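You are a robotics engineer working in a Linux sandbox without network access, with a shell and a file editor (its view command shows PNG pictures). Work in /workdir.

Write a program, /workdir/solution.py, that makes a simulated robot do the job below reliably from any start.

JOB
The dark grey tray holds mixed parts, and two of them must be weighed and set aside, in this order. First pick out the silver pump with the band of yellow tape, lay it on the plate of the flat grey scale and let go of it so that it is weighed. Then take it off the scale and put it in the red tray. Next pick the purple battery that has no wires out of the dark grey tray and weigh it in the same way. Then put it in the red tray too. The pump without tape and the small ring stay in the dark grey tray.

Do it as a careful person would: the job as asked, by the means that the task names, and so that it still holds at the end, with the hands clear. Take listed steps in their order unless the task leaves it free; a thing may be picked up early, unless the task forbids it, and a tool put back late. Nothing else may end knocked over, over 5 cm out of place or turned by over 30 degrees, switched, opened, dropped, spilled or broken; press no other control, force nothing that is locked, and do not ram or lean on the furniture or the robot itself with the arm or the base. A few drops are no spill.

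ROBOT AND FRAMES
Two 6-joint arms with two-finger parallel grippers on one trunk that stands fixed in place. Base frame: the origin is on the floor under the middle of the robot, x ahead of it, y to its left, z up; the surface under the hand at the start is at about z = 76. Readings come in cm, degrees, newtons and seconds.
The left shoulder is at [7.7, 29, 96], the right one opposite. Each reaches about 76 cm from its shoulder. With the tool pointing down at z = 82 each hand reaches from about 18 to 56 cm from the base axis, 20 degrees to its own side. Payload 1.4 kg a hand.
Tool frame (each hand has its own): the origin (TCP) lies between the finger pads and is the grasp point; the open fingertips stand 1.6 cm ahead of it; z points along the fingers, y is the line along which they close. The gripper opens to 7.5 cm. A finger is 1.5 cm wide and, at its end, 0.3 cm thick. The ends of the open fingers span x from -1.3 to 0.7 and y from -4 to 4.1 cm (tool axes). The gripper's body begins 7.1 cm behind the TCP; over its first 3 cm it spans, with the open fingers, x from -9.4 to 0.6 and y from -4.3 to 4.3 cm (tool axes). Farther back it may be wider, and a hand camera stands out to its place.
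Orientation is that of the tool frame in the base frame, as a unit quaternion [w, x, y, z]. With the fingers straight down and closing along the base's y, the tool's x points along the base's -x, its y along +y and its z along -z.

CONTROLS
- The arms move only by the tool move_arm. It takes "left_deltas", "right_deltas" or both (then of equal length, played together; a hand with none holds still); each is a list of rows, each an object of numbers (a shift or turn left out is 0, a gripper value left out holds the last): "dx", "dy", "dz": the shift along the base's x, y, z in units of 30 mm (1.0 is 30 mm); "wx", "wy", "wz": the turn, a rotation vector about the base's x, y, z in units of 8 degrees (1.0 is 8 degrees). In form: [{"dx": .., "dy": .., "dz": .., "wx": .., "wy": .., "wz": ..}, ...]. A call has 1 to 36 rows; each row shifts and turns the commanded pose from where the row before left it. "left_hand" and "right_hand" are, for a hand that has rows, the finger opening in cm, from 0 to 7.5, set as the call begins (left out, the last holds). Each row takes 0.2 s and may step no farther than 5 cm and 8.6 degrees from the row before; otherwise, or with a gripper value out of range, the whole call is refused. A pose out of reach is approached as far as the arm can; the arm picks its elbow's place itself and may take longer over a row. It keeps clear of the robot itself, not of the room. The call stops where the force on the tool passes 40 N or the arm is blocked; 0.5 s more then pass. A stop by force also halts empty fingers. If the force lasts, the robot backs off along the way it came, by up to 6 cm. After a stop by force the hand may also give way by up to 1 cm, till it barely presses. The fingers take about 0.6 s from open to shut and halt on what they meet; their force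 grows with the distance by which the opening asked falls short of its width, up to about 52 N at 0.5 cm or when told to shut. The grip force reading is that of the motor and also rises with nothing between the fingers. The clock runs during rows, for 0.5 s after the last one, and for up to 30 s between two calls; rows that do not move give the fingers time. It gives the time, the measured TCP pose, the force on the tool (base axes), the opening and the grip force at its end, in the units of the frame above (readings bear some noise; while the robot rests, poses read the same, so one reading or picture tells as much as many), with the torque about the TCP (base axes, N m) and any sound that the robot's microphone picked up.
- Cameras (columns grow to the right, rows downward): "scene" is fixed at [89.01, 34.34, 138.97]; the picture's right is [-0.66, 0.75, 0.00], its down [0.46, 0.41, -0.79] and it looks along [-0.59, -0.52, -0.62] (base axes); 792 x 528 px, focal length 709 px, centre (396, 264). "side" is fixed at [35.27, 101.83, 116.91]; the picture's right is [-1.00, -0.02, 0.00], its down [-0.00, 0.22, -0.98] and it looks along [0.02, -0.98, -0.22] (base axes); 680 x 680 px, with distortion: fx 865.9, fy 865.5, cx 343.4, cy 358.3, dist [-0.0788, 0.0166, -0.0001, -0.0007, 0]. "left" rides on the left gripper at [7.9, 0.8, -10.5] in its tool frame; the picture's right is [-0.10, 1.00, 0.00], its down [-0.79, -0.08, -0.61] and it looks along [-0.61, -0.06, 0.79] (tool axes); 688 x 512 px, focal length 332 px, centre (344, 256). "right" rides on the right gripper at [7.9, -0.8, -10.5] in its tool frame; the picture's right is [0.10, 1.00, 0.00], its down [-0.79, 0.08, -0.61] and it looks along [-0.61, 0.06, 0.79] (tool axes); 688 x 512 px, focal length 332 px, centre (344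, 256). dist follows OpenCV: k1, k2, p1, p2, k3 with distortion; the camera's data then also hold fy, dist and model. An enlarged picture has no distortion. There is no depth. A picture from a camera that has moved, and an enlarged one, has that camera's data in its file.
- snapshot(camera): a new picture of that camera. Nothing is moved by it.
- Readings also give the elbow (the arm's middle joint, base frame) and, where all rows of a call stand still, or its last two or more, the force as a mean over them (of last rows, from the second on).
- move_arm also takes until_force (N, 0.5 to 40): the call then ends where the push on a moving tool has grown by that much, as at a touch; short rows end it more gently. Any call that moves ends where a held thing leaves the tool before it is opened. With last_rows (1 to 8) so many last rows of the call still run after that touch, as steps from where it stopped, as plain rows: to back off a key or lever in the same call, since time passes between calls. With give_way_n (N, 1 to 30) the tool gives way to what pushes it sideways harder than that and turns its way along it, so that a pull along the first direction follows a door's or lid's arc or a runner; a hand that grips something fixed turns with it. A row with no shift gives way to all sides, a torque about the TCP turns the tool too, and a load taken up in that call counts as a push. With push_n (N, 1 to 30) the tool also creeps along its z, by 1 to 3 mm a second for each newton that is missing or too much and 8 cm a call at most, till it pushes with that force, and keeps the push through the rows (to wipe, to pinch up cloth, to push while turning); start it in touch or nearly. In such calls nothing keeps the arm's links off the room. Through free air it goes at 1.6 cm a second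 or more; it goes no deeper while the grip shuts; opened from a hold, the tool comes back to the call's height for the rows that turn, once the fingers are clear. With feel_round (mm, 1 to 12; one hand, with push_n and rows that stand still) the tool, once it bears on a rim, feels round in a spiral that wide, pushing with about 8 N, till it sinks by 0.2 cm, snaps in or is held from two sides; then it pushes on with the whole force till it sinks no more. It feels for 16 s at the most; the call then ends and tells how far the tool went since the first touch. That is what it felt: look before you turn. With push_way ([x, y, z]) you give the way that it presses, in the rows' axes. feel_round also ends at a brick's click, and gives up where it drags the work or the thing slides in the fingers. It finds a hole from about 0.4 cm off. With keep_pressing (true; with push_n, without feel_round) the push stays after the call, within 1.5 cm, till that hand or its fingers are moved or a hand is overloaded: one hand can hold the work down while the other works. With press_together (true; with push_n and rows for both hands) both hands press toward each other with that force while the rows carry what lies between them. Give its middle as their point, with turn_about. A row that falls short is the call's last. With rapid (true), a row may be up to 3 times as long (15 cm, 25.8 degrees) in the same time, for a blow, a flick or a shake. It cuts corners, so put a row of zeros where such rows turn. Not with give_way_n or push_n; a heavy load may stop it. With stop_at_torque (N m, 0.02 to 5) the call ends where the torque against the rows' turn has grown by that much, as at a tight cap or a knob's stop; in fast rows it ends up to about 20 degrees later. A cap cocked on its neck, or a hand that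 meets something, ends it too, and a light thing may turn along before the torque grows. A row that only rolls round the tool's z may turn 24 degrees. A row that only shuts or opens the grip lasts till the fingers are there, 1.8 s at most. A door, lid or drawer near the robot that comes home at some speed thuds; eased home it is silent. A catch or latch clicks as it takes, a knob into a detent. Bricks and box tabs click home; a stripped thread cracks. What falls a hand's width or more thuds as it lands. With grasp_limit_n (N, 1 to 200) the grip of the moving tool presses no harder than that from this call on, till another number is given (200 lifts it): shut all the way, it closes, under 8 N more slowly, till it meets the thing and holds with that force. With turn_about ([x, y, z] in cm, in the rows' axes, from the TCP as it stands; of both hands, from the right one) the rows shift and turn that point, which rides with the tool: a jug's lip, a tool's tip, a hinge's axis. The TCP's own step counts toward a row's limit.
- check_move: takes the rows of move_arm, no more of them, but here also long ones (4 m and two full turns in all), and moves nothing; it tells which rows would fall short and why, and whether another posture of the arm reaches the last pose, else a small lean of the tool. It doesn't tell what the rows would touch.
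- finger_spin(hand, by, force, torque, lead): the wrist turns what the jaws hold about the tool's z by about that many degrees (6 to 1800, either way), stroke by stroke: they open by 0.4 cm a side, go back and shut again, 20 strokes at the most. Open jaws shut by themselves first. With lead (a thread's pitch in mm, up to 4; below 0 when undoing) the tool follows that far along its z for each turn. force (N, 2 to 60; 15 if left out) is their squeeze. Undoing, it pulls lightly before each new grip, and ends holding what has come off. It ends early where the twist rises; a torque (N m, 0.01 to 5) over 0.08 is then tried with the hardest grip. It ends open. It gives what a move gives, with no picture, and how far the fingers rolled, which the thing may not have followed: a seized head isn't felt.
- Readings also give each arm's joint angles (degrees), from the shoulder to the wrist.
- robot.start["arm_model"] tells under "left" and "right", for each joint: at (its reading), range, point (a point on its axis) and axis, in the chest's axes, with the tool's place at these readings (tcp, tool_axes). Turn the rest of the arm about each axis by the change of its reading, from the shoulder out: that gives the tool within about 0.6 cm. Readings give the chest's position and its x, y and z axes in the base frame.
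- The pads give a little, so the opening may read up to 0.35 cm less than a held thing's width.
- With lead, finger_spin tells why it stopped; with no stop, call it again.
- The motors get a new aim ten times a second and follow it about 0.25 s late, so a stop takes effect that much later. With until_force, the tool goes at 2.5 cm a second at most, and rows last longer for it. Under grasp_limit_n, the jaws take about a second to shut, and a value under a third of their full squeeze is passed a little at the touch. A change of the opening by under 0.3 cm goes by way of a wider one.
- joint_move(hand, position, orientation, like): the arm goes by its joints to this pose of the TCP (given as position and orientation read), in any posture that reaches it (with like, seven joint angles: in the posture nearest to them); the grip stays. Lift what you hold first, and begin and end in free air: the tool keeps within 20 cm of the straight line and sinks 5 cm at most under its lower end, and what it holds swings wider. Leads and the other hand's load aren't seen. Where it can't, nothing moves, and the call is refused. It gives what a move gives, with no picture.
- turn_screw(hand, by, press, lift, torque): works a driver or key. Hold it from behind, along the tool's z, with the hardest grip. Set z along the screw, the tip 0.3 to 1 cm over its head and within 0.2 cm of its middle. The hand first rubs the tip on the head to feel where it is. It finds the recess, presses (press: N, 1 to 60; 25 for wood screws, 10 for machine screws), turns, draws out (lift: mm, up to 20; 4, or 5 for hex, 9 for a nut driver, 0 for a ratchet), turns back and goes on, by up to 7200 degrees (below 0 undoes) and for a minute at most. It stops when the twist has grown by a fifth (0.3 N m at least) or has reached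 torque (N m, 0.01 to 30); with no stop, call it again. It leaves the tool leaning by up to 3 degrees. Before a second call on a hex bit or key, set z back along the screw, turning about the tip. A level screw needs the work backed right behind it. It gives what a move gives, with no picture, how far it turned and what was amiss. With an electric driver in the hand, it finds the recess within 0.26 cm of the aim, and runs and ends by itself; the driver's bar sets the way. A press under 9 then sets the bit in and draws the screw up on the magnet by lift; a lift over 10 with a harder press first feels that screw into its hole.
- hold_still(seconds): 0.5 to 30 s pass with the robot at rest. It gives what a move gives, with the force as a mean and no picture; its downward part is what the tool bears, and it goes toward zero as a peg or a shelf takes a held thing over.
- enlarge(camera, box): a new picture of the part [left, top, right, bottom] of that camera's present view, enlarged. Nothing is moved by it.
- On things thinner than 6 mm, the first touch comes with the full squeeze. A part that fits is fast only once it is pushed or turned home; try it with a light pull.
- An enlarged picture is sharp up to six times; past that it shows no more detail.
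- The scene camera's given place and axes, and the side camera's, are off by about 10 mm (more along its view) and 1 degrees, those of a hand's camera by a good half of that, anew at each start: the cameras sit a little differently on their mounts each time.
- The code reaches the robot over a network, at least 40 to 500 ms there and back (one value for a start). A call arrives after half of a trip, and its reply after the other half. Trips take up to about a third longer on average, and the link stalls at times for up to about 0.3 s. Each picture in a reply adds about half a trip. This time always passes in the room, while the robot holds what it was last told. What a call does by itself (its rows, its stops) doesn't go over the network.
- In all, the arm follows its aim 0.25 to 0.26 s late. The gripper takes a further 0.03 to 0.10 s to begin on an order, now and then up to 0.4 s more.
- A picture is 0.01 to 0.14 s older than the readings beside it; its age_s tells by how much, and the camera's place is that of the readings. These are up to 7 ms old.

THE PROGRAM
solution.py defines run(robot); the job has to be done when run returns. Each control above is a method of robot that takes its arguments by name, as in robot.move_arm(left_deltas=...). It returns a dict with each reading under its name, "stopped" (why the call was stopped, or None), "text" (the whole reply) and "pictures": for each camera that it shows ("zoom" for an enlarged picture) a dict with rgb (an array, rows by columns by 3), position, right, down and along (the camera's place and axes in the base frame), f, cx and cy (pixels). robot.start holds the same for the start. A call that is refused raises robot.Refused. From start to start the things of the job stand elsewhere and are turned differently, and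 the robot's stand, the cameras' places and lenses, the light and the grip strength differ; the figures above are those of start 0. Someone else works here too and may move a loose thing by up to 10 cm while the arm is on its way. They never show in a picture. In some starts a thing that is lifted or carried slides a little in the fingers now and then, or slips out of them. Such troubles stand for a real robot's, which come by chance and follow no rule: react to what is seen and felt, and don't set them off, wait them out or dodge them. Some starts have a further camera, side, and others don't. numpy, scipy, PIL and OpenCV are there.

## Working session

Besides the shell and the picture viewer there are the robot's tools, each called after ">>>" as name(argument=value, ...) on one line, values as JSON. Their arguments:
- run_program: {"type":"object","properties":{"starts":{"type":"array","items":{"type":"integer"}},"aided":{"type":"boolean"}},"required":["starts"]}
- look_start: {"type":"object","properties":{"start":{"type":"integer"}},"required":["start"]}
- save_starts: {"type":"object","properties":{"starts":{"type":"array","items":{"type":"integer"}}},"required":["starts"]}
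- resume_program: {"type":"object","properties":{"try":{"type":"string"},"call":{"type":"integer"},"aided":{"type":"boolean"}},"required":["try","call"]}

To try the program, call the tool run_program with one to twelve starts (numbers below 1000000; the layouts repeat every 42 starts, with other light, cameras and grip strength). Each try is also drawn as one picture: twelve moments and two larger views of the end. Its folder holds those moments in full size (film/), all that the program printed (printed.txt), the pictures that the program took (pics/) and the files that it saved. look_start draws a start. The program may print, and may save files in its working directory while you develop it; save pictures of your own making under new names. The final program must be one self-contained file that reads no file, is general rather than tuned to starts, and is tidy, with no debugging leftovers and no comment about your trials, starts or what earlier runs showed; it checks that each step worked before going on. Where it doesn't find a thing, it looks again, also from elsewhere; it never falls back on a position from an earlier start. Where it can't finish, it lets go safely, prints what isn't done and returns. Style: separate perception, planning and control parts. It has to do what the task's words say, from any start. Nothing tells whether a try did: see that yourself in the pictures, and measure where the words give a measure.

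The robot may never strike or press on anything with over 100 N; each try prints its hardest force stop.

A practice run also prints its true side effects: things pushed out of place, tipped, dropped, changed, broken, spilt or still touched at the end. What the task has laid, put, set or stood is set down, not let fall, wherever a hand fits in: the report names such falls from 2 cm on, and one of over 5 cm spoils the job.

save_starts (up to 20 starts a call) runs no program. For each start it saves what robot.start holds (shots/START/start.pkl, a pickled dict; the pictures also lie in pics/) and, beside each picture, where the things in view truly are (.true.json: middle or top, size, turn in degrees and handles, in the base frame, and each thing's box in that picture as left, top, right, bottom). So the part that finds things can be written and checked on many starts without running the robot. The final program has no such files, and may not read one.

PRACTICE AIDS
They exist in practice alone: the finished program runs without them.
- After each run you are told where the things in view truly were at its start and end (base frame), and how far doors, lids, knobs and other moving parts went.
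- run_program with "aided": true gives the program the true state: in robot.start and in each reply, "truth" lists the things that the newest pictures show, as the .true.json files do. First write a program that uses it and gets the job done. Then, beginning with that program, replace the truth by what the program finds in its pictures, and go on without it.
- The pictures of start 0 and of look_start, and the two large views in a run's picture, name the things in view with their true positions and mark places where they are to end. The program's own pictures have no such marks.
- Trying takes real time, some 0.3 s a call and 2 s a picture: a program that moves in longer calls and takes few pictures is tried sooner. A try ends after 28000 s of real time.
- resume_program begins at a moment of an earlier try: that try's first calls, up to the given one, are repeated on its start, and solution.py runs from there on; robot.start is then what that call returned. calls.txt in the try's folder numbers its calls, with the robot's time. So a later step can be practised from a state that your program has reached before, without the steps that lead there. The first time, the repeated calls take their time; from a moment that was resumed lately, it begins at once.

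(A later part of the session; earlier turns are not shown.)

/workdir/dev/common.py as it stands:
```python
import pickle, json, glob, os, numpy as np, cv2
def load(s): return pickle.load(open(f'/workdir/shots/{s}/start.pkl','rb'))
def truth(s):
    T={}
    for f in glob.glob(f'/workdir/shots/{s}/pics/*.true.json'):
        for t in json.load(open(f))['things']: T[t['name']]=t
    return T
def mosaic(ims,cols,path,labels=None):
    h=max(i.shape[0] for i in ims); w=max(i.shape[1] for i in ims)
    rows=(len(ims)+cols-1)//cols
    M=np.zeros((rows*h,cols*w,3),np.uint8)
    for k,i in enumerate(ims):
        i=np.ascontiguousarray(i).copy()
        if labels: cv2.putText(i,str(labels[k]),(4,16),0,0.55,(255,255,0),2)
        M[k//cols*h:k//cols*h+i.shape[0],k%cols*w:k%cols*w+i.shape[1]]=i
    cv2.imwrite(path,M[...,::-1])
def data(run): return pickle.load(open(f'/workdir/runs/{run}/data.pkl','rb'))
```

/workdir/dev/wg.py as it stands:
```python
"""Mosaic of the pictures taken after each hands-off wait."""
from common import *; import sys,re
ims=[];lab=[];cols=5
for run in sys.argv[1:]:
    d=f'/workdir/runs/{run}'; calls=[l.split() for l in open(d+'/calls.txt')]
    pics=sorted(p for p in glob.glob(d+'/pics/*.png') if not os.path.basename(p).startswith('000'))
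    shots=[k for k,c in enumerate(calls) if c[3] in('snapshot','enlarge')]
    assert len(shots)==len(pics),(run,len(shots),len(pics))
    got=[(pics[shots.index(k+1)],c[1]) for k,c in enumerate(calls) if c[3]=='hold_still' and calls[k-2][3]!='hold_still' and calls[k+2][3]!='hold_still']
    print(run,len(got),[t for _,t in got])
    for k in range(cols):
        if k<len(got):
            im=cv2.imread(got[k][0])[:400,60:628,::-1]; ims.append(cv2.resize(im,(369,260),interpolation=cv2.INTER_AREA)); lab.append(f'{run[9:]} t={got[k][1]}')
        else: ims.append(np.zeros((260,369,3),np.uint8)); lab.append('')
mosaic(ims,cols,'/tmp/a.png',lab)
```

>>> run_program(starts=[57119,21500,43219,88421,101010,172839,290477,333444,471103,590210,720720,845013])

```text
start 57119: the program ran to its end; ended at 380 s after 307 calls; force stops 0; side effects: none; picture: runs/055_start57119/film.png
truly, at the start (base frame, cm): yellow-taped pump middle [45.0, 4.5, 77.5], turned -4.0 degrees; bench scale pan top [54.8, -10.0, 77.8], turned -90.0 degrees; reject tray middle [37.7, -33.6, 78.0], turned 174.0 degrees; bare battery cell middle [50.4, 6.9, 77.0], turned -89.0 degrees; bench scale tare button middle [44.4, -15.5, 77.9], slid to -0.0 (shut 0.0, open 0.2); bench scale middle [53.0, -10.0, 76.9], turned -90.0 degrees; tester vent valve middle [57.6, 41.3, 80.9], turned to 0.0 degrees (shut 0.0, open 90.0); tester run button middle [57.6, 46.7, 80.2], slid to -0.0 (shut 0.0, open 0.3); pump tray middle [45.0, 7.0, 78.0], turned -90.0 degrees; bare pump middle [44.4, 9.6, 77.5], turned 0.0 degrees; charger power switch middle [57.6, 20.0, 80.5], turned to 0.0 degrees (shut 0.0, open 90.0); spare bottle collar middle [50.6, 11.1, 77.1], turned -90.0 degrees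; charger contact slide middle [64.0, 28.6, 81.4], slid to 1.6 (shut 0.0, open 1.6)
truly, at the end (base frame, cm): yellow-taped pump middle [39.0, -33.8, 77.5], turned 84.0 degrees; bench scale pan top [54.8, -10.0, 77.8], turned -90.0 degrees; reject tray middle [37.7, -33.6, 78.0], turned 174.0 degrees; bare battery cell middle [35.5, -31.5, 77.0], turned -96.0 degrees; tester vent valve middle [57.6, 41.3, 80.9], turned to 0.0 degrees (shut 0.0, open 90.0); tester run button middle [57.6, 46.7, 80.2], slid to -0.0 (shut 0.0, open 0.3); bench scale tare button middle [44.4, -15.5, 77.9], slid to -0.0 (shut 0.0, open 0.2); bare pump middle [44.4, 9.6, 77.5], turned 0.0 degrees; charger power switch middle [57.6, 20.0, 80.5], turned to 0.0 degrees (shut 0.0, open 90.0); charger contact slide middle [64.0, 28.6, 81.4], slid to 1.6 (shut 0.0, open 1.6); spare bottle collar middle [50.6, 11.1, 77.1], turned -90.0 degrees; pump tray middle [45.0, 7.0, 78.0], turned -90.0 degrees
truly, parts that move: bench scale tare button slides from 0 (shut) to 2 (open) mm: -0 at the start, -0 to -0 on the way, -0 at the end; tester vent valve turns from 0 (shut) to 90 (open) degrees: 0 at the start, 0 to 0 on the way, 0 at the end; tester run button slides from 0 (shut) to 3 (open) mm: -0 at the start, -0 to -0 on the way, -0 at the end; charger power switch turns from 0 (shut) to 90 (open) degrees: 0 at the start, 0 to 0 on the way, 0 at the end; charger contact slide slides from 0 (shut) to 16 (open) mm: 16 at the start, 16 to 16 on the way, 16 at the end; tester clamp slide slides from 0 (shut) to 20 (open) mm: 20 at the start, 20 to 20 on the way, 20 at the end
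Trying anew with the taped pump: stopped in row 11 (right hand): the held thing left the tool; the commanded pose is now the measured one

start 21500: the program ran to its end; ended at 453 s after 317 calls; force stops 0; side effects: none; picture: runs/055_start21500/film.png
truly, at the start (base frame, cm): yellow-taped pump middle [28.6, 35.0, 77.5], turned 41.0 degrees; bench scale pan top [45.8, 31.7, 77.8], turned -45.0 degrees; reject tray middle [40.0, 2.8, 78.0], turned 169.0 degrees; bare battery cell middle [30.8, 40.5, 77.0], turned -44.0 degrees; pump tray middle [26.9, 36.8, 78.0], turned -45.0 degrees; bare pump middle [24.6, 38.2, 77.5], turned 45.0 degrees; spare bottle collar middle [27.9, 43.6, 77.1], turned -45.0 degrees; bench scale middle [44.5, 30.4, 76.9], turned -45.0 degrees; bench scale tare button middle [42.4, 20.4, 77.9], slid to -0.0 (shut 0.0, open 0.2); charger power switch middle [26.6, 54.9, 80.5], turned to 0.0 degrees (shut 0.0, open 90.0); black cell lead middle [48.5, 49.4, 76.3]; laid-out set's battery cell middle [51.9, 46.9, 76.7], turned 135.0 degrees; red cell lead middle [46.9, 52.9, 76.4]; black motor lead middle [47.4, 55.7, 76.9]; laid-out set's pump middle [53.7, 50.9, 77.2], turned -45.0 degrees; laid-out set's bottle collar middle [58.4, 43.0, 77.4], turned -172.0 degrees
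truly, at the end (base frame, cm): yellow-taped pump middle [38.9, 5.1, 77.5], turned 50.0 degrees; bench scale pan top [45.8, 31.7, 77.8], turned -45.0 degrees; reject tray middle [40.0, 2.8, 78.0], turned 169.0 degrees; bare battery cell middle [39.6, 0.2, 77.0], turned -131.0 degrees; spare bottle collar middle [27.9, 43.6, 77.1], turned -45.0 degrees; bare pump middle [24.6, 38.2, 77.5], turned 45.0 degrees; pump tray middle [26.9, 36.8, 78.0], turned -45.0 degrees; charger power switch middle [26.6, 54.9, 80.5], turned to 0.0 degrees (shut 0.0, open 90.0); charger contact slide middle [25.0, 65.5, 81.4], slid to 1.6 (shut 0.0, open 1.6); bench scale middle [44.5, 30.4, 76.9], turned -45.0 degrees; red cell lead middle [46.9, 52.9, 76.4]; black cell lead middle [48.5, 49.4, 76.3]; black motor lead middle [47.4, 55.7, 76.9]; laid-out set's switch panel middle [44.9, 59.0, 76.4], turned 45.0 degrees; laid-out set's battery cell middle [51.9, 46.9, 76.7], turned 135.0 degrees; bench scale tare button middle [42.4, 20.4, 77.9], slid to -0.0 (shut 0.0, open 0.2)
truly, parts that move: bench scale tare button slides from 0 (shut) to 2 (open) mm: -0 at the start, -0 to -0 on the way, -0 at the end; charger power switch turns from 0 (shut) to 90 (open) degrees: 0 at the start, 0 to 0 on the way, 0 at the end; charger contact slide slides from 0 (shut) to 16 (open) mm: 16 at the start, 16 to 16 on the way, 16 at the end
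Trying anew with the taped pump: stopped in row 11 (left hand): the held thing left the tool; the commanded pose is now the measured one
Trying anew with the taped pump: stopped in row 8 (left hand): the held thing left the tool; the commanded pose is now the measured one

start 43219: the program ran to its end; ended at 349 s after 283 calls; force stops 0; side effects: none; picture: runs/055_start43219/film.png
truly, at the start (base frame, cm): yellow-taped pump middle [45.0, 4.5, 77.5], turned -4.0 degrees; bench scale pan top [54.8, -10.0, 77.8], turned -90.0 degrees; reject tray middle [50.3, -40.9, 78.0], turned 50.0 degrees; bare battery cell middle [50.4, 6.9, 77.0], turned -89.0 degrees; bench scale tare button middle [44.4, -15.5, 77.9], slid to -0.0 (shut 0.0, open 0.2); tester vent valve middle [57.6, 41.3, 80.9], turned to 0.0 degrees (shut 0.0, open 90.0); tester run button middle [57.6, 46.7, 80.2], slid to -0.0 (shut 0.0, open 0.3); pump tray middle [45.0, 7.0, 78.0], turned -90.0 degrees; bare pump middle [44.4, 9.6, 77.5], turned 0.0 degrees; bench scale middle [53.0, -10.0, 76.9], turned -90.0 degrees; charger power switch middle [57.6, 20.0, 80.5], turned to 0.0 degrees (shut 0.0, open 90.0); charger contact slide middle [64.0, 28.6, 81.4], slid to 1.6 (shut 0.0, open 1.6); tester clamp slide middle [65.2, 56.4, 81.9], slid to 2.0 (shut 0.0, open 2.0); spare bottle collar middle [50.6, 11.1, 77.1], turned -90.0 degrees
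truly, at the end (base frame, cm): yellow-taped pump middle [50.0, -42.3, 77.5], turned -40.0 degrees; bench scale pan top [54.8, -10.0, 77.8], turned -90.0 degrees; reject tray middle [50.3, -40.9, 78.0], turned 50.0 degrees; bare battery cell middle [49.9, -37.6, 77.0], turned 140.0 degrees; tester vent valve middle [57.6, 41.3, 80.9], turned to 0.0 degrees (shut 0.0, open 90.0); tester run button middle [57.6, 46.7, 80.2], slid to -0.0 (shut 0.0, open 0.3); bench scale tare button middle [44.4, -15.5, 77.9], slid to -0.0 (shut 0.0, open 0.2); bare pump middle [44.4, 9.6, 77.5], turned 0.0 degrees; charger power switch middle [57.6, 20.0, 80.5], turned to 0.0 degrees (shut 0.0, open 90.0); charger contact slide middle [64.0, 28.6, 81.4], slid to 1.6 (shut 0.0, open 1.6); spare bottle collar middle [50.6, 11.1, 77.1], turned -90.0 degrees; pump tray middle [45.0, 7.0, 78.0], turned -90.0 degrees
truly, parts that move: bench scale tare button slides from 0 (shut) to 2 (open) mm: -0 at the start, -0 to -0 on the way, -0 at the end; tester vent valve turns from 0 (shut) to 90 (open) degrees: 0 at the start, 0 to 0 on the way, 0 at the end; tester run button slides from 0 (shut) to 3 (open) mm: -0 at the start, -0 to -0 on the way, -0 at the end; charger power switch turns from 0 (shut) to 90 (open) degrees: 0 at the start, 0 to 0 on the way, 0 at the end; charger contact slide slides from 0 (shut) to 16 (open) mm: 16 at the start, 16 to 16 on the way, 16 at the end; tester clamp slide slides from 0 (shut) to 20 (open) mm: 20 at the start, 20 to 20 on the way, 20 at the end; counter zero button slides from 0 (shut) to 3 (open) mm: -0 at the start, -0 to -0 on the way, -0 at the end; red stop button slides from 0 (shut) to 3 (open) mm: -0 at the start, -0 to -0 on the way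, -0 at the end
Trying anew with the bare battery: it is not where it was

start 88421: the program ran to its end; ended at 394 s after 269 calls; force stops 0; side effects: none; picture: runs/055_start88421/film.png
truly, at the start (base frame, cm): yellow-taped pump middle [50.0, 9.5, 77.5], turned -4.0 degrees; bench scale pan top [59.8, -5.0, 77.8], turned -90.0 degrees; reject tray middle [38.6, -27.6, 78.0], turned -155.0 degrees; bare battery cell middle [55.4, 11.9, 77.0], turned -89.0 degrees; bench scale tare button middle [49.4, -10.5, 77.9], slid to -0.0 (shut 0.0, open 0.2); bench scale middle [58.0, -5.0, 76.9], turned -90.0 degrees; tester vent valve middle [62.6, 46.3, 80.9], turned to 0.0 degrees (shut 0.0, open 90.0); tester run button middle [62.6, 51.7, 80.2], slid to -0.0 (shut 0.0, open 0.3); pump tray middle [50.0, 12.0, 78.0], turned -90.0 degrees; bare pump middle [49.4, 14.6, 77.5], turned 0.0 degrees; charger power switch middle [62.6, 25.0, 80.5], turned to 0.0 degrees (shut 0.0, open 90.0)
truly, at the end (base frame, cm): yellow-taped pump middle [35.6, -29.4, 77.5], turned -66.0 degrees; bench scale pan top [59.8, -5.0, 77.8], turned -90.0 degrees; reject tray middle [38.6, -27.6, 78.0], turned -155.0 degrees; bare battery cell middle [41.7, -28.9, 77.0], turned 115.0 degrees; bare pump middle [49.4, 14.6, 77.5], turned 0.0 degrees; tester vent valve middle [62.6, 46.3, 80.9], turned to 0.0 degrees (shut 0.0, open 90.0); tester run button middle [62.6, 51.7, 80.2], slid to -0.0 (shut 0.0, open 0.3); bench scale tare button middle [49.4, -10.5, 77.9], slid to -0.0 (shut 0.0, open 0.2); pump tray middle [50.0, 12.0, 78.0], turned -90.0 degrees; charger power switch middle [62.6, 25.0, 80.5], turned to 0.0 degrees (shut 0.0, open 90.0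); spare bottle collar middle [55.6, 16.1, 77.1], turned -90.0 degrees
truly, parts that move: bench scale tare button slides from 0 (shut) to 2 (open) mm: -0 at the start, -0 to -0 on the way, -0 at the end; tester vent valve turns from 0 (shut) to 90 (open) degrees: 0 at the start, 0 to 0 on the way, 0 at the end; tester run button slides from 0 (shut) to 3 (open) mm: -0 at the start, -0 to -0 on the way, -0 at the end; charger power switch turns from 0 (shut) to 90 (open) degrees: 0 at the start, 0 to 0 on the way, 0 at the end; charger contact slide slides from 0 (shut) to 16 (open) mm: 16 at the start, 16 to 16 on the way, 16 at the end

start 101010: the program ran to its end; ended at 335 s after 279 calls; force stops 0; side effects: none; picture: runs/055_start101010/film.png
truly, at the start (base frame, cm): yellow-taped pump middle [45.0, 9.5, 77.5], turned -4.0 degrees; bench scale pan top [54.8, -5.0, 77.8], turned -90.0 degrees; reject tray middle [53.4, -25.7, 78.0], turned 158.0 degrees; bare battery cell middle [50.4, 11.9, 77.0], turned -89.0 degrees; bare pump middle [44.4, 14.6, 77.5], turned 0.0 degrees; pump tray middle [45.0, 12.0, 78.0], turned -90.0 degrees; bench scale tare button middle [44.4, -10.5, 77.9], slid to -0.0 (shut 0.0, open 0.2); spare bottle collar middle [50.6, 16.1, 77.1], turned -90.0 degrees; bench scale middle [53.0, -5.0, 76.9], turned -90.0 degrees; charger power switch middle [57.6, 25.0, 80.5], turned to 0.0 degrees (shut 0.0, open 90.0); charger contact slide middle [64.0, 33.6, 81.4], slid to 1.6 (shut 0.0, open 1.6); black cell lead middle [69.2, 5.6, 76.3]
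truly, at the end (base frame, cm): yellow-taped pump middle [52.4, -25.2, 77.5], turned 67.0 degrees; bench scale pan top [54.8, -5.0, 77.8], turned -90.0 degrees; reject tray middle [53.4, -25.7, 78.0], turned 158.0 degrees; bare battery cell middle [54.9, -29.3, 77.0], turned -112.0 degrees; tester vent valve middle [57.6, 46.3, 80.9], turned to 0.0 degrees (shut 0.0, open 90.0); bare pump middle [44.4, 14.6, 77.5], turned 0.0 degrees; charger power switch middle [57.6, 25.0, 80.5], turned to 0.0 degrees (shut 0.0, open 90.0); pump tray middle [45.0, 12.0, 78.0], turned -90.0 degrees; spare bottle collar middle [50.6, 16.1, 77.1], turned -90.0 degrees; bench scale tare button middle [44.4, -10.5, 77.9], slid to -0.0 (shut 0.0, open 0.2); charger contact slide middle [64.0, 33.6, 81.4], slid to 1.6 (shut 0.0, open 1.6)
truly, parts that move: bench scale tare button slides from 0 (shut) to 2 (open) mm: -0 at the start, -0 to -0 on the way, -0 at the end; charger power switch turns from 0 (shut) to 90 (open) degrees: 0 at the start, 0 to 0 on the way, 0 at the end; charger contact slide slides from 0 (shut) to 16 (open) mm: 16 at the start, 16 to 16 on the way, 16 at the end; tester vent valve turns from 0 (shut) to 90 (open) degrees: 0 at the start, 0 to 0 on the way, 0 at the end; tester run button slides from 0 (shut) to 3 (open) mm: -0 at the start, -0 to -0 on the way, -0 at the end; red stop button slides from 0 (shut) to 3 (open) mm: -0 at the start, -0 to -0 on the way, -0 at the end; green start button slides from 0 (shut) to 3 (open) mm: -0 at the start, -0 to -0 on the way, -0 at the end; counter zero button slides from 0 (shut) to 3 (open) mm: -0 at the start, -0 to -0 on the way, -0 at the end

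start 172839: the program ran to its end; ended at 334 s after 274 calls; force stops 0; side effects: none; picture: runs/055_start172839/film.png
truly, at the start (base frame, cm): yellow-taped pump middle [45.0, 14.5, 77.5], turned -4.0 degrees; bench scale pan top [54.8, 0.0, 77.8], turned -90.0 degrees; reject tray middle [48.7, -21.3, 78.0], turned 141.0 degrees; bare battery cell middle [50.4, 16.9, 77.0], turned -89.0 degrees; bench scale tare button middle [44.4, -5.5, 77.9], slid to -0.0 (shut 0.0, open 0.2); bench scale middle [53.0, 0.0, 76.9], turned -90.0 degrees; tester vent valve middle [57.6, 51.3, 80.9], turned to 0.0 degrees (shut 0.0, open 90.0); pump tray middle [45.0, 17.0, 78.0], turned -90.0 degrees; tester run button middle [57.6, 56.7, 80.2], slid to -0.0 (shut 0.0, open 0.3); bare pump middle [44.4, 19.6, 77.5], turned 0.0 degrees; charger power switch middle [57.6, 30.0, 80.5], turned to 0.0 degrees (shut 0.0, open 90.0); spare bottle collar middle [50.6, 21.1, 77.1], turned -90.0 degrees; charger contact slide middle [64.0, 38.6, 81.4], slid to 1.6 (shut 0.0, open 1.6)
truly, at the end (base frame, cm): yellow-taped pump middle [48.6, -20.6, 77.5], turned 48.0 degrees; bench scale pan top [54.8, 0.0, 77.8], turned -90.0 degrees; reject tray middle [48.7, -21.3, 78.0], turned 141.0 degrees; bare battery cell middle [49.5, -24.5, 77.0], turned -129.0 degrees; bare pump middle [44.4, 19.6, 77.5], turned 0.0 degrees; pump tray middle [45.0, 17.0, 78.0], turned -90.0 degrees; tester vent valve middle [57.6, 51.3, 80.9], turned to 0.0 degrees (shut 0.0, open 90.0); charger power switch middle [57.6, 30.0, 80.5], turned to 0.0 degrees (shut 0.0, open 90.0); spare bottle collar middle [50.6, 21.1, 77.1], turned -90.0 degrees; tester run button middle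 [57.6, 56.7, 80.2], slid to -0.0 (shut 0.0, open 0.3); charger contact slide middle [64.0, 38.6, 81.4], slid to 1.6 (shut 0.0, open 1.6); bench scale tare button middle [44.4, -5.5, 77.9], slid to -0.0 (shut 0.0, open 0.2)
truly, parts that move: bench scale tare button slides from 0 (shut) to 2 (open) mm: -0 at the start, -0 to -0 on the way, -0 at the end; tester vent valve turns from 0 (shut) to 90 (open) degrees: 0 at the start, 0 to 0 on the way, 0 at the end; tester run button slides from 0 (shut) to 3 (open) mm: -0 at the start, -0 to -0 on the way, -0 at the end; charger power switch turns from 0 (shut) to 90 (open) degrees: 0 at the start, 0 to 0 on the way, 0 at the end; charger contact slide slides from 0 (shut) to 16 (open) mm: 16 at the start, 16 to 16 on the way, 16 at the end

start 290477: the program ran to its end; ended at 386 s after 315 calls; force stops 0; side effects: none; picture: runs/055_start290477/film.png
truly, at the start (base frame, cm): yellow-taped pump middle [50.0, 9.5, 77.5], turned -4.0 degrees; bench scale pan top [59.8, -5.0, 77.8], turned -90.0 degrees; reject tray middle [56.8, -29.0, 78.0], turned 61.0 degrees; bare battery cell middle [55.4, 11.9, 77.0], turned -89.0 degrees; bench scale tare button middle [49.4, -10.5, 77.9], slid to -0.0 (shut 0.0, open 0.2); bench scale middle [58.0, -5.0, 76.9], turned -90.0 degrees; pump tray middle [50.0, 12.0, 78.0], turned -90.0 degrees; bare pump middle [49.4, 14.6, 77.5], turned 0.0 degrees; tester vent valve middle [62.6, 46.3, 80.9], turned to 0.0 degrees (shut 0.0, open 90.0); tester run button middle [62.6, 51.7, 80.2], slid to -0.0 (shut 0.0, open 0.3); spare bottle collar middle [55.6, 16.1, 77.1], turned -90.0 degrees
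truly, at the end (base frame, cm): yellow-taped pump middle [56.9, -30.5, 77.5], turned -29.0 degrees; bench scale pan top [59.8, -5.0, 77.8], turned -90.0 degrees; reject tray middle [56.8, -29.0, 78.0], turned 61.0 degrees; bare battery cell middle [55.9, -25.8, 77.0], turned -30.0 degrees; tester vent valve middle [62.6, 46.3, 80.9], turned to 0.0 degrees (shut 0.0, open 90.0); bare pump middle [49.4, 14.6, 77.5], turned 0.0 degrees; tester run button middle [62.6, 51.7, 80.2], slid to -0.0 (shut 0.0, open 0.3); pump tray middle [50.0, 12.0, 78.0], turned -90.0 degrees; charger power switch middle [62.6, 25.0, 80.5], turned to 0.0 degrees (shut 0.0, open 90.0); bench scale tare button middle [49.4, -10.5, 77.9], slid to -0.0 (shut 0.0, open 0.2); spare bottle collar middle [55.6, 16.1, 77.1], turned -90.0 degrees
truly, parts that move: bench scale tare button slides from 0 (shut) to 2 (open) mm: -0 at the start, -0 to -0 on the way, -0 at the end; tester vent valve turns from 0 (shut) to 90 (open) degrees: 0 at the start, 0 to 0 on the way, 0 at the end; tester run button slides from 0 (shut) to 3 (open) mm: -0 at the start, -0 to -0 on the way, -0 at the end; charger power switch turns from 0 (shut) to 90 (open) degrees: 0 at the start, 0 to 0 on the way, 0 at the end; counter zero button slides from 0 (shut) to 3 (open) mm: -0 at the start, -0 to -0 on the way, -0 at the end; red stop button slides from 0 (shut) to 3 (open) mm: -0 at the start, -0 to -0 on the way, -0 at the end; green start button slides from 0 (shut) to 3 (open) mm: -0 at the start, -0 to -0 on the way, -0 at the end; charger contact slide slides from 0 (shut) to 16 (open) mm: 16 at the start, 16 to 16 on the way, 16 at the end
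Trying anew with the taped pump: stopped in row 9 (right hand): the held thing left the tool; the commanded pose is now the measured one

start 333444: the program ran to its end; ended at 332 s after 261 calls; force stops 0; side effects: none; picture: runs/055_start333444/film.png
truly, at the start (base frame, cm): yellow-taped pump middle [45.0, 14.5, 77.5], turned -4.0 degrees; bench scale pan top [54.8, 0.0, 77.8], turned -90.0 degrees; reject tray middle [57.7, -18.5, 78.0], turned -67.0 degrees; bare battery cell middle [50.4, 16.9, 77.0], turned -89.0 degrees; bare pump middle [44.4, 19.6, 77.5], turned 0.0 degrees; bench scale tare button middle [44.4, -5.5, 77.9], slid to -0.0 (shut 0.0, open 0.2); pump tray middle [45.0, 17.0, 78.0], turned -90.0 degrees; spare bottle collar middle [50.6, 21.1, 77.1], turned -90.0 degrees; bench scale middle [53.0, 0.0, 76.9], turned -90.0 degrees; charger power switch middle [57.6, 30.0, 80.5], turned to 0.0 degrees (shut 0.0, open 90.0); charger contact slide middle [64.0, 38.6, 81.4], slid to 1.6 (shut 0.0, open 1.6)
truly, at the end (base frame, cm): yellow-taped pump middle [58.0, -17.2, 77.5], turned 23.0 degrees; bench scale pan top [54.8, 0.0, 77.8], turned -90.0 degrees; reject tray middle [57.7, -18.5, 78.0], turned -67.0 degrees; bare battery cell middle [56.7, -21.9, 77.0], turned -158.0 degrees; bare pump middle [44.4, 19.6, 77.5], turned 0.0 degrees; tester vent valve middle [57.6, 51.3, 80.9], turned to 0.0 degrees (shut 0.0, open 90.0); pump tray middle [45.0, 17.0, 78.0], turned -90.0 degrees; charger power switch middle [57.6, 30.0, 80.5], turned to 0.0 degrees (shut 0.0, open 90.0); spare bottle collar middle [50.6, 21.1, 77.1], turned -90.0 degrees; tester run button middle [57.6, 56.7, 80.2], slid to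 -0.0 (shut 0.0, open 0.3); charger contact slide middle [64.0, 38.6, 81.4], slid to 1.6 (shut 0.0, open 1.6); bench scale tare button middle [44.4, -5.5, 77.9], slid to -0.0 (shut 0.0, open 0.2)
truly, parts that move: bench scale tare button slides from 0 (shut) to 2 (open) mm: -0 at the start, -0 to -0 on the way, -0 at the end; charger power switch turns from 0 (shut) to 90 (open) degrees: 0 at the start, 0 to 0 on the way, 0 at the end; charger contact slide slides from 0 (shut) to 16 (open) mm: 16 at the start, 16 to 16 on the way, 16 at the end; tester vent valve turns from 0 (shut) to 90 (open) degrees: 0 at the start, 0 to 0 on the way, 0 at the end; tester run button slides from 0 (shut) to 3 (open) mm: -0 at the start, -0 to -0 on the way, -0 at the end; green start button slides from 0 (shut) to 3 (open) mm: -0 at the start, -0 to -0 on the way, -0 at the end; red stop button slides from 0 (shut) to 3 (open) mm: -0 at the start, -0 to -0 on the way, -0 at the end; line mains switch turns from 0 (shut) to 90 (open) degrees: 90 at the start, 90 to 90 on the way, 90 at the end

start 471103: the program ran to its end; ended at 419 s after 275 calls; force stops 0; side effects: none; picture: runs/055_start471103/film.png
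truly, at the start (base frame, cm): yellow-taped pump middle [45.0, 9.5, 77.5], turned -4.0 degrees; bench scale pan top [54.8, -5.0, 77.8], turned -90.0 degrees; reject tray middle [40.8, -34.0, 78.0], turned -37.0 degrees; bare battery cell middle [50.4, 11.9, 77.0], turned -89.0 degrees; bench scale tare button middle [44.4, -10.5, 77.9], slid to -0.0 (shut 0.0, open 0.2); bench scale middle [53.0, -5.0, 76.9], turned -90.0 degrees; tester vent valve middle [57.6, 46.3, 80.9], turned to 0.0 degrees (shut 0.0, open 90.0); tester run button middle [57.6, 51.7, 80.2], slid to -0.0 (shut 0.0, open 0.3); pump tray middle [45.0, 12.0, 78.0], turned -90.0 degrees; bare pump middle [44.4, 14.6, 77.5], turned 0.0 degrees; charger power switch middle [57.6, 25.0, 80.5], turned to 0.0 degrees (shut 0.0, open 90.0); charger contact slide middle [64.0, 33.6, 81.4], slid to 1.6 (shut 0.0, open 1.6); spare bottle collar middle [50.6, 16.1, 77.1], turned -90.0 degrees
truly, at the end (base frame, cm): yellow-taped pump middle [40.9, -33.8, 77.5], turned -127.0 degrees; bench scale pan top [54.8, -5.0, 77.8], turned -90.0 degrees; reject tray middle [40.8, -34.0, 78.0], turned -37.0 degrees; bare battery cell middle [41.5, -37.5, 77.0], turned -127.0 degrees; tester vent valve middle [57.6, 46.3, 80.9], turned to 0.0 degrees (shut 0.0, open 90.0); bare pump middle [44.4, 14.6, 77.5], turned 0.0 degrees; tester run button middle [57.6, 51.7, 80.2], slid to -0.0 (shut 0.0, open 0.3); charger power switch middle [57.6, 25.0, 80.5], turned to 0.0 degrees (shut 0.0, open 90.0); pump tray middle [45.0, 12.0, 78.0], turned -90.0 degrees; spare bottle collar middle [50.6, 16.1, 77.1], turned -90.0 degrees; bench scale tare button middle [44.4, -10.5, 77.9], slid to -0.0 (shut 0.0, open 0.2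); charger contact slide middle [64.0, 33.6, 81.4], slid to 1.6 (shut 0.0, open 1.6)
truly, parts that move: bench scale tare button slides from 0 (shut) to 2 (open) mm: -0 at the start, -0 to -0 on the way, -0 at the end; tester vent valve turns from 0 (shut) to 90 (open) degrees: 0 at the start, 0 to 0 on the way, 0 at the end; tester run button slides from 0 (shut) to 3 (open) mm: -0 at the start, -0 to -0 on the way, -0 at the end; charger power switch turns from 0 (shut) to 90 (open) degrees: 0 at the start, 0 to 0 on the way, 0 at the end; charger contact slide slides from 0 (shut) to 16 (open) mm: 16 at the start, 16 to 16 on the way, 16 at the end

start 590210: the program ran to its end; ended at 412 s after 287 calls; force stops 0; side effects: none; picture: runs/055_start590210/film.png
truly, at the start (base frame, cm): yellow-taped pump middle [50.0, 4.5, 77.5], turned -4.0 degrees; bench scale pan top [59.8, -10.0, 77.8], turned -90.0 degrees; reject tray middle [37.3, -33.6, 78.0], turned -117.0 degrees; bare battery cell middle [55.4, 6.9, 77.0], turned -89.0 degrees; bench scale tare button middle [49.4, -15.5, 77.9], slid to -0.0 (shut 0.0, open 0.2); bench scale middle [58.0, -10.0, 76.9], turned -90.0 degrees; tester vent valve middle [62.6, 41.3, 80.9], turned to 0.0 degrees (shut 0.0, open 90.0); tester run button middle [62.6, 46.7, 80.2], slid to -0.0 (shut 0.0, open 0.3); pump tray middle [50.0, 7.0, 78.0], turned -90.0 degrees; bare pump middle [49.4, 9.6, 77.5], turned 0.0 degrees
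truly, at the end (base frame, cm): yellow-taped pump middle [37.1, -34.9, 77.5], turned -28.0 degrees; bench scale pan top [59.8, -10.0, 77.8], turned -90.0 degrees; reject tray middle [37.3, -33.6, 78.0], turned -117.0 degrees; bare battery cell middle [40.6, -32.6, 77.0], turned 153.0 degrees; tester vent valve middle [62.6, 41.3, 80.9], turned to 0.0 degrees (shut 0.0, open 90.0); bench scale tare button middle [49.4, -15.5, 77.9], slid to -0.0 (shut 0.0, open 0.2); tester run button middle [62.6, 46.7, 80.2], slid to -0.0 (shut 0.0, open 0.3); bare pump middle [49.4, 9.6, 77.5], turned 0.0 degrees; charger power switch middle [62.6, 20.0, 80.5], turned to 0.0 degrees (shut 0.0, open 90.0)
truly, parts that move: bench scale tare button slides from 0 (shut) to 2 (open) mm: -0 at the start, -0 to -0 on the way, -0 at the end; tester vent valve turns from 0 (shut) to 90 (open) degrees: 0 at the start, 0 to 0 on the way, 0 at the end; tester run button slides from 0 (shut) to 3 (open) mm: -0 at the start, -0 to -0 on the way, -0 at the end; charger power switch turns from 0 (shut) to 90 (open) degrees: 0 at the start, 0 to 0 on the way, 0 at the end; charger contact slide slides from 0 (shut) to 16 (open) mm: 16 at the start, 16 to 16 on the way, 16 at the end

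start 720720: the program ran to its end; ended at 401 s after 285 calls; force stops 0; side effects: none; picture: runs/055_start720720/film.png
truly, at the start (base frame, cm): yellow-taped pump middle [45.0, 9.5, 77.5], turned -4.0 degrees; bench scale pan top [54.8, -5.0, 77.8], turned -90.0 degrees; reject tray middle [53.4, -25.7, 78.0], turned 158.0 degrees; bare battery cell middle [50.4, 11.9, 77.0], turned -89.0 degrees; bench scale tare button middle [44.4, -10.5, 77.9], slid to -0.0 (shut 0.0, open 0.2); tester vent valve middle [57.6, 46.3, 80.9], turned to 0.0 degrees (shut 0.0, open 90.0); tester run button middle [57.6, 51.7, 80.2], slid to -0.0 (shut 0.0, open 0.3); bench scale middle [53.0, -5.0, 76.9], turned -90.0 degrees; pump tray middle [45.0, 12.0, 78.0], turned -90.0 degrees; bare pump middle [44.4, 14.6, 77.5], turned 0.0 degrees; charger power switch middle [57.6, 25.0, 80.5], turned to 0.0 degrees (shut 0.0, open 90.0); charger contact slide middle [64.0, 33.6, 81.4], slid to 1.6 (shut 0.0, open 1.6); spare bottle collar middle [50.6, 16.1, 77.1], turned -90.0 degrees
truly, at the end (base frame, cm): yellow-taped pump middle [52.1, -25.2, 77.5], turned 67.0 degrees; bench scale pan top [54.8, -5.0, 77.8], turned -90.0 degrees; reject tray middle [53.4, -25.7, 78.0], turned 158.0 degrees; bare battery cell middle [54.8, -29.0, 77.0], turned -112.0 degrees; tester vent valve middle [57.6, 46.3, 80.9], turned to 0.0 degrees (shut 0.0, open 90.0); tester run button middle [57.6, 51.7, 80.2], slid to -0.0 (shut 0.0, open 0.3); bare pump middle [44.4, 14.6, 77.5], turned 0.0 degrees; charger power switch middle [57.6, 25.0, 80.5], turned to 0.0 degrees (shut 0.0, open 90.0); bench scale tare button middle [44.4, -10.5, 77.9], slid to -0.0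 (shut 0.0, open 0.2); pump tray middle [45.0, 12.0, 78.0], turned -90.0 degrees; spare bottle collar middle [50.6, 16.1, 77.1], turned -90.0 degrees; charger contact slide middle [64.0, 33.6, 81.4], slid to 1.6 (shut 0.0, open 1.6)
truly, parts that move: bench scale tare button slides from 0 (shut) to 2 (open) mm: -0 at the start, -0 to -0 on the way, -0 at the end; tester vent valve turns from 0 (shut) to 90 (open) degrees: 0 at the start, 0 to 0 on the way, 0 at the end; tester run button slides from 0 (shut) to 3 (open) mm: -0 at the start, -0 to -0 on the way, -0 at the end; charger power switch turns from 0 (shut) to 90 (open) degrees: 0 at the start, 0 to 0 on the way, 0 at the end; charger contact slide slides from 0 (shut) to 16 (open) mm: 16 at the start, 16 to 16 on the way, 16 at the end; red stop button slides from 0 (shut) to 3 (open) mm: -0 at the start, -0 to -0 on the way, -0 at the end; green start button slides from 0 (shut) to 3 (open) mm: -0 at the start, -0 to -0 on the way, -0 at the end; counter zero button slides from 0 (shut) to 3 (open) mm: -0 at the start, -0 to -0 on the way, -0 at the end
Trying anew with the taped pump: it is not where it was

start 845013: the program ran to its end; ended at 379 s after 282 calls; force stops 0; side effects: none; picture: runs/055_start845013/film.png
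truly, at the start (base frame, cm): yellow-taped pump middle [45.0, 9.5, 77.5], turned -4.0 degrees; bench scale pan top [54.8, -5.0, 77.8], turned -90.0 degrees; reject tray middle [44.0, -24.5, 78.0], turned -43.0 degrees; bare battery cell middle [50.4, 11.9, 77.0], turned -89.0 degrees; bench scale tare button middle [44.4, -10.5, 77.9], slid to -0.0 (shut 0.0, open 0.2); bare pump middle [44.4, 14.6, 77.5], turned 0.0 degrees; pump tray middle [45.0, 12.0, 78.0], turned -90.0 degrees; spare bottle collar middle [50.6, 16.1, 77.1], turned -90.0 degrees; bench scale middle [53.0, -5.0, 76.9], turned -90.0 degrees; charger power switch middle [57.6, 25.0, 80.5], turned to 0.0 degrees (shut 0.0, open 90.0); charger contact slide middle [64.0, 33.6, 81.4], slid to 1.6 (shut 0.0, open 1.6)
truly, at the end (base frame, cm): yellow-taped pump middle [43.6, -23.5, 77.5], turned 47.0 degrees; bench scale pan top [54.8, -5.0, 77.8], turned -90.0 degrees; reject tray middle [44.0, -24.5, 78.0], turned -43.0 degrees; bare battery cell middle [44.0, -27.9, 77.0], turned -133.0 degrees; tester vent valve middle [57.6, 46.3, 80.9], turned to 0.0 degrees (shut 0.0, open 90.0); tester run button middle [57.6, 51.7, 80.2], slid to -0.0 (shut 0.0, open 0.3); bare pump middle [44.4, 14.6, 77.5], turned 0.0 degrees; charger power switch middle [57.6, 25.0, 80.5], turned to 0.0 degrees (shut 0.0, open 90.0); pump tray middle [45.0, 12.0, 78.0], turned -90.0 degrees; spare bottle collar middle [50.6, 16.1, 77.1], turned -90.0 degrees; bench scale tare button middle [44.4, -10.5, 77.9], slid to -0.0 (shut 0.0, open 0.2); charger contact slide middle [64.0, 33.6, 81.4], slid to 1.6 (shut 0.0, open 1.6)
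truly, parts that move: bench scale tare button slides from 0 (shut) to 2 (open) mm: -0 at the start, -0 to -0 on the way, -0 at the end; charger power switch turns from 0 (shut) to 90 (open) degrees: 0 at the start, 0 to 0 on the way, 0 at the end; charger contact slide slides from 0 (shut) to 16 (open) mm: 16 at the start, 16 to 16 on the way, 16 at the end; tester vent valve turns from 0 (shut) to 90 (open) degrees: 0 at the start, 0 to 0 on the way, 0 at the end; tester run button slides from 0 (shut) to 3 (open) mm: -0 at the start, -0 to -0 on the way, -0 at the end
```

```bash
cd /workdir/dev; cmp ../solution.py ../runs/055_start845013/solution.py && echo same; python3 wg.py 055_start57119 055_start21500 055_start43219 055_start88421 055_start101010 055_start172839; cp /tmp/a.png /tmp/a1.png; python3 wg.py 055_start290477 055_start333444 055_start471103 055_start590210 055_start720720 055_start845013; cp /tmp/a.png /tmp/a2.png; for r in ../runs/055_*; do echo "== $r"; cat $r/printed.txt; done
```

```text
same
055_start57119 5 ['109.6', '219.9', '297.0', '364.4', '369.4']
055_start21500 5 ['109.1', '284.5', '362.1', '439.8', '445.6']
055_start43219 5 ['107.7', '186.6', '258.3', '333.7', '338.8']
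055_start88421 5 ['119.8', '201.6', '290.9', '376.7', '382.5']
055_start101010 5 ['102.0', '174.7', '252.1', '319.6', '324.3']
055_start172839 5 ['96.5', '177.1', '248.8', '319.1', '324.1']
055_start290477 5 ['101.9', '228.7', '308.3', '370.1', '375.4']
055_start333444 5 ['99.7', '171.5', '243.7', '313.6', '321.5']
055_start471103 5 ['120.2', '217.9', '304.9', '401.9', '408.0']
055_start590210 5 ['128.6', '209.1', '311.4', '393.9', '399.8']
055_start720720 5 ['112.2', '206.8', '293.6', '383.8', '389.7']
055_start845013 5 ['106.7', '184.3', '274.8', '362.7', '368.2']
== ../runs/055_start101010
== ../runs/055_start172839
== ../runs/055_start21500
Trying anew with the taped pump: stopped in row 11 (left hand): the held thing left the tool; the commanded pose is now the measured one
Trying anew with the taped pump: stopped in row 8 (left hand): the held thing left the tool; the commanded pose is now the measured one
== ../runs/055_start290477
Trying anew with the taped pump: stopped in row 9 (right hand): the held thing left the tool; the commanded pose is now the measured one
== ../runs/055_start333444
== ../runs/055_start43219
Trying anew with the bare battery: it is not where it was
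== ../runs/055_start471103
== ../runs/055_start57119
Trying anew with the taped pump: stopped in row 11 (right hand): the held thing left the tool; the commanded pose is now the measured one
== ../runs/055_start590210
== ../runs/055_start720720
Trying anew with the taped pump: it is not where it was
== ../runs/055_start845013
== ../runs/055_start88421
```

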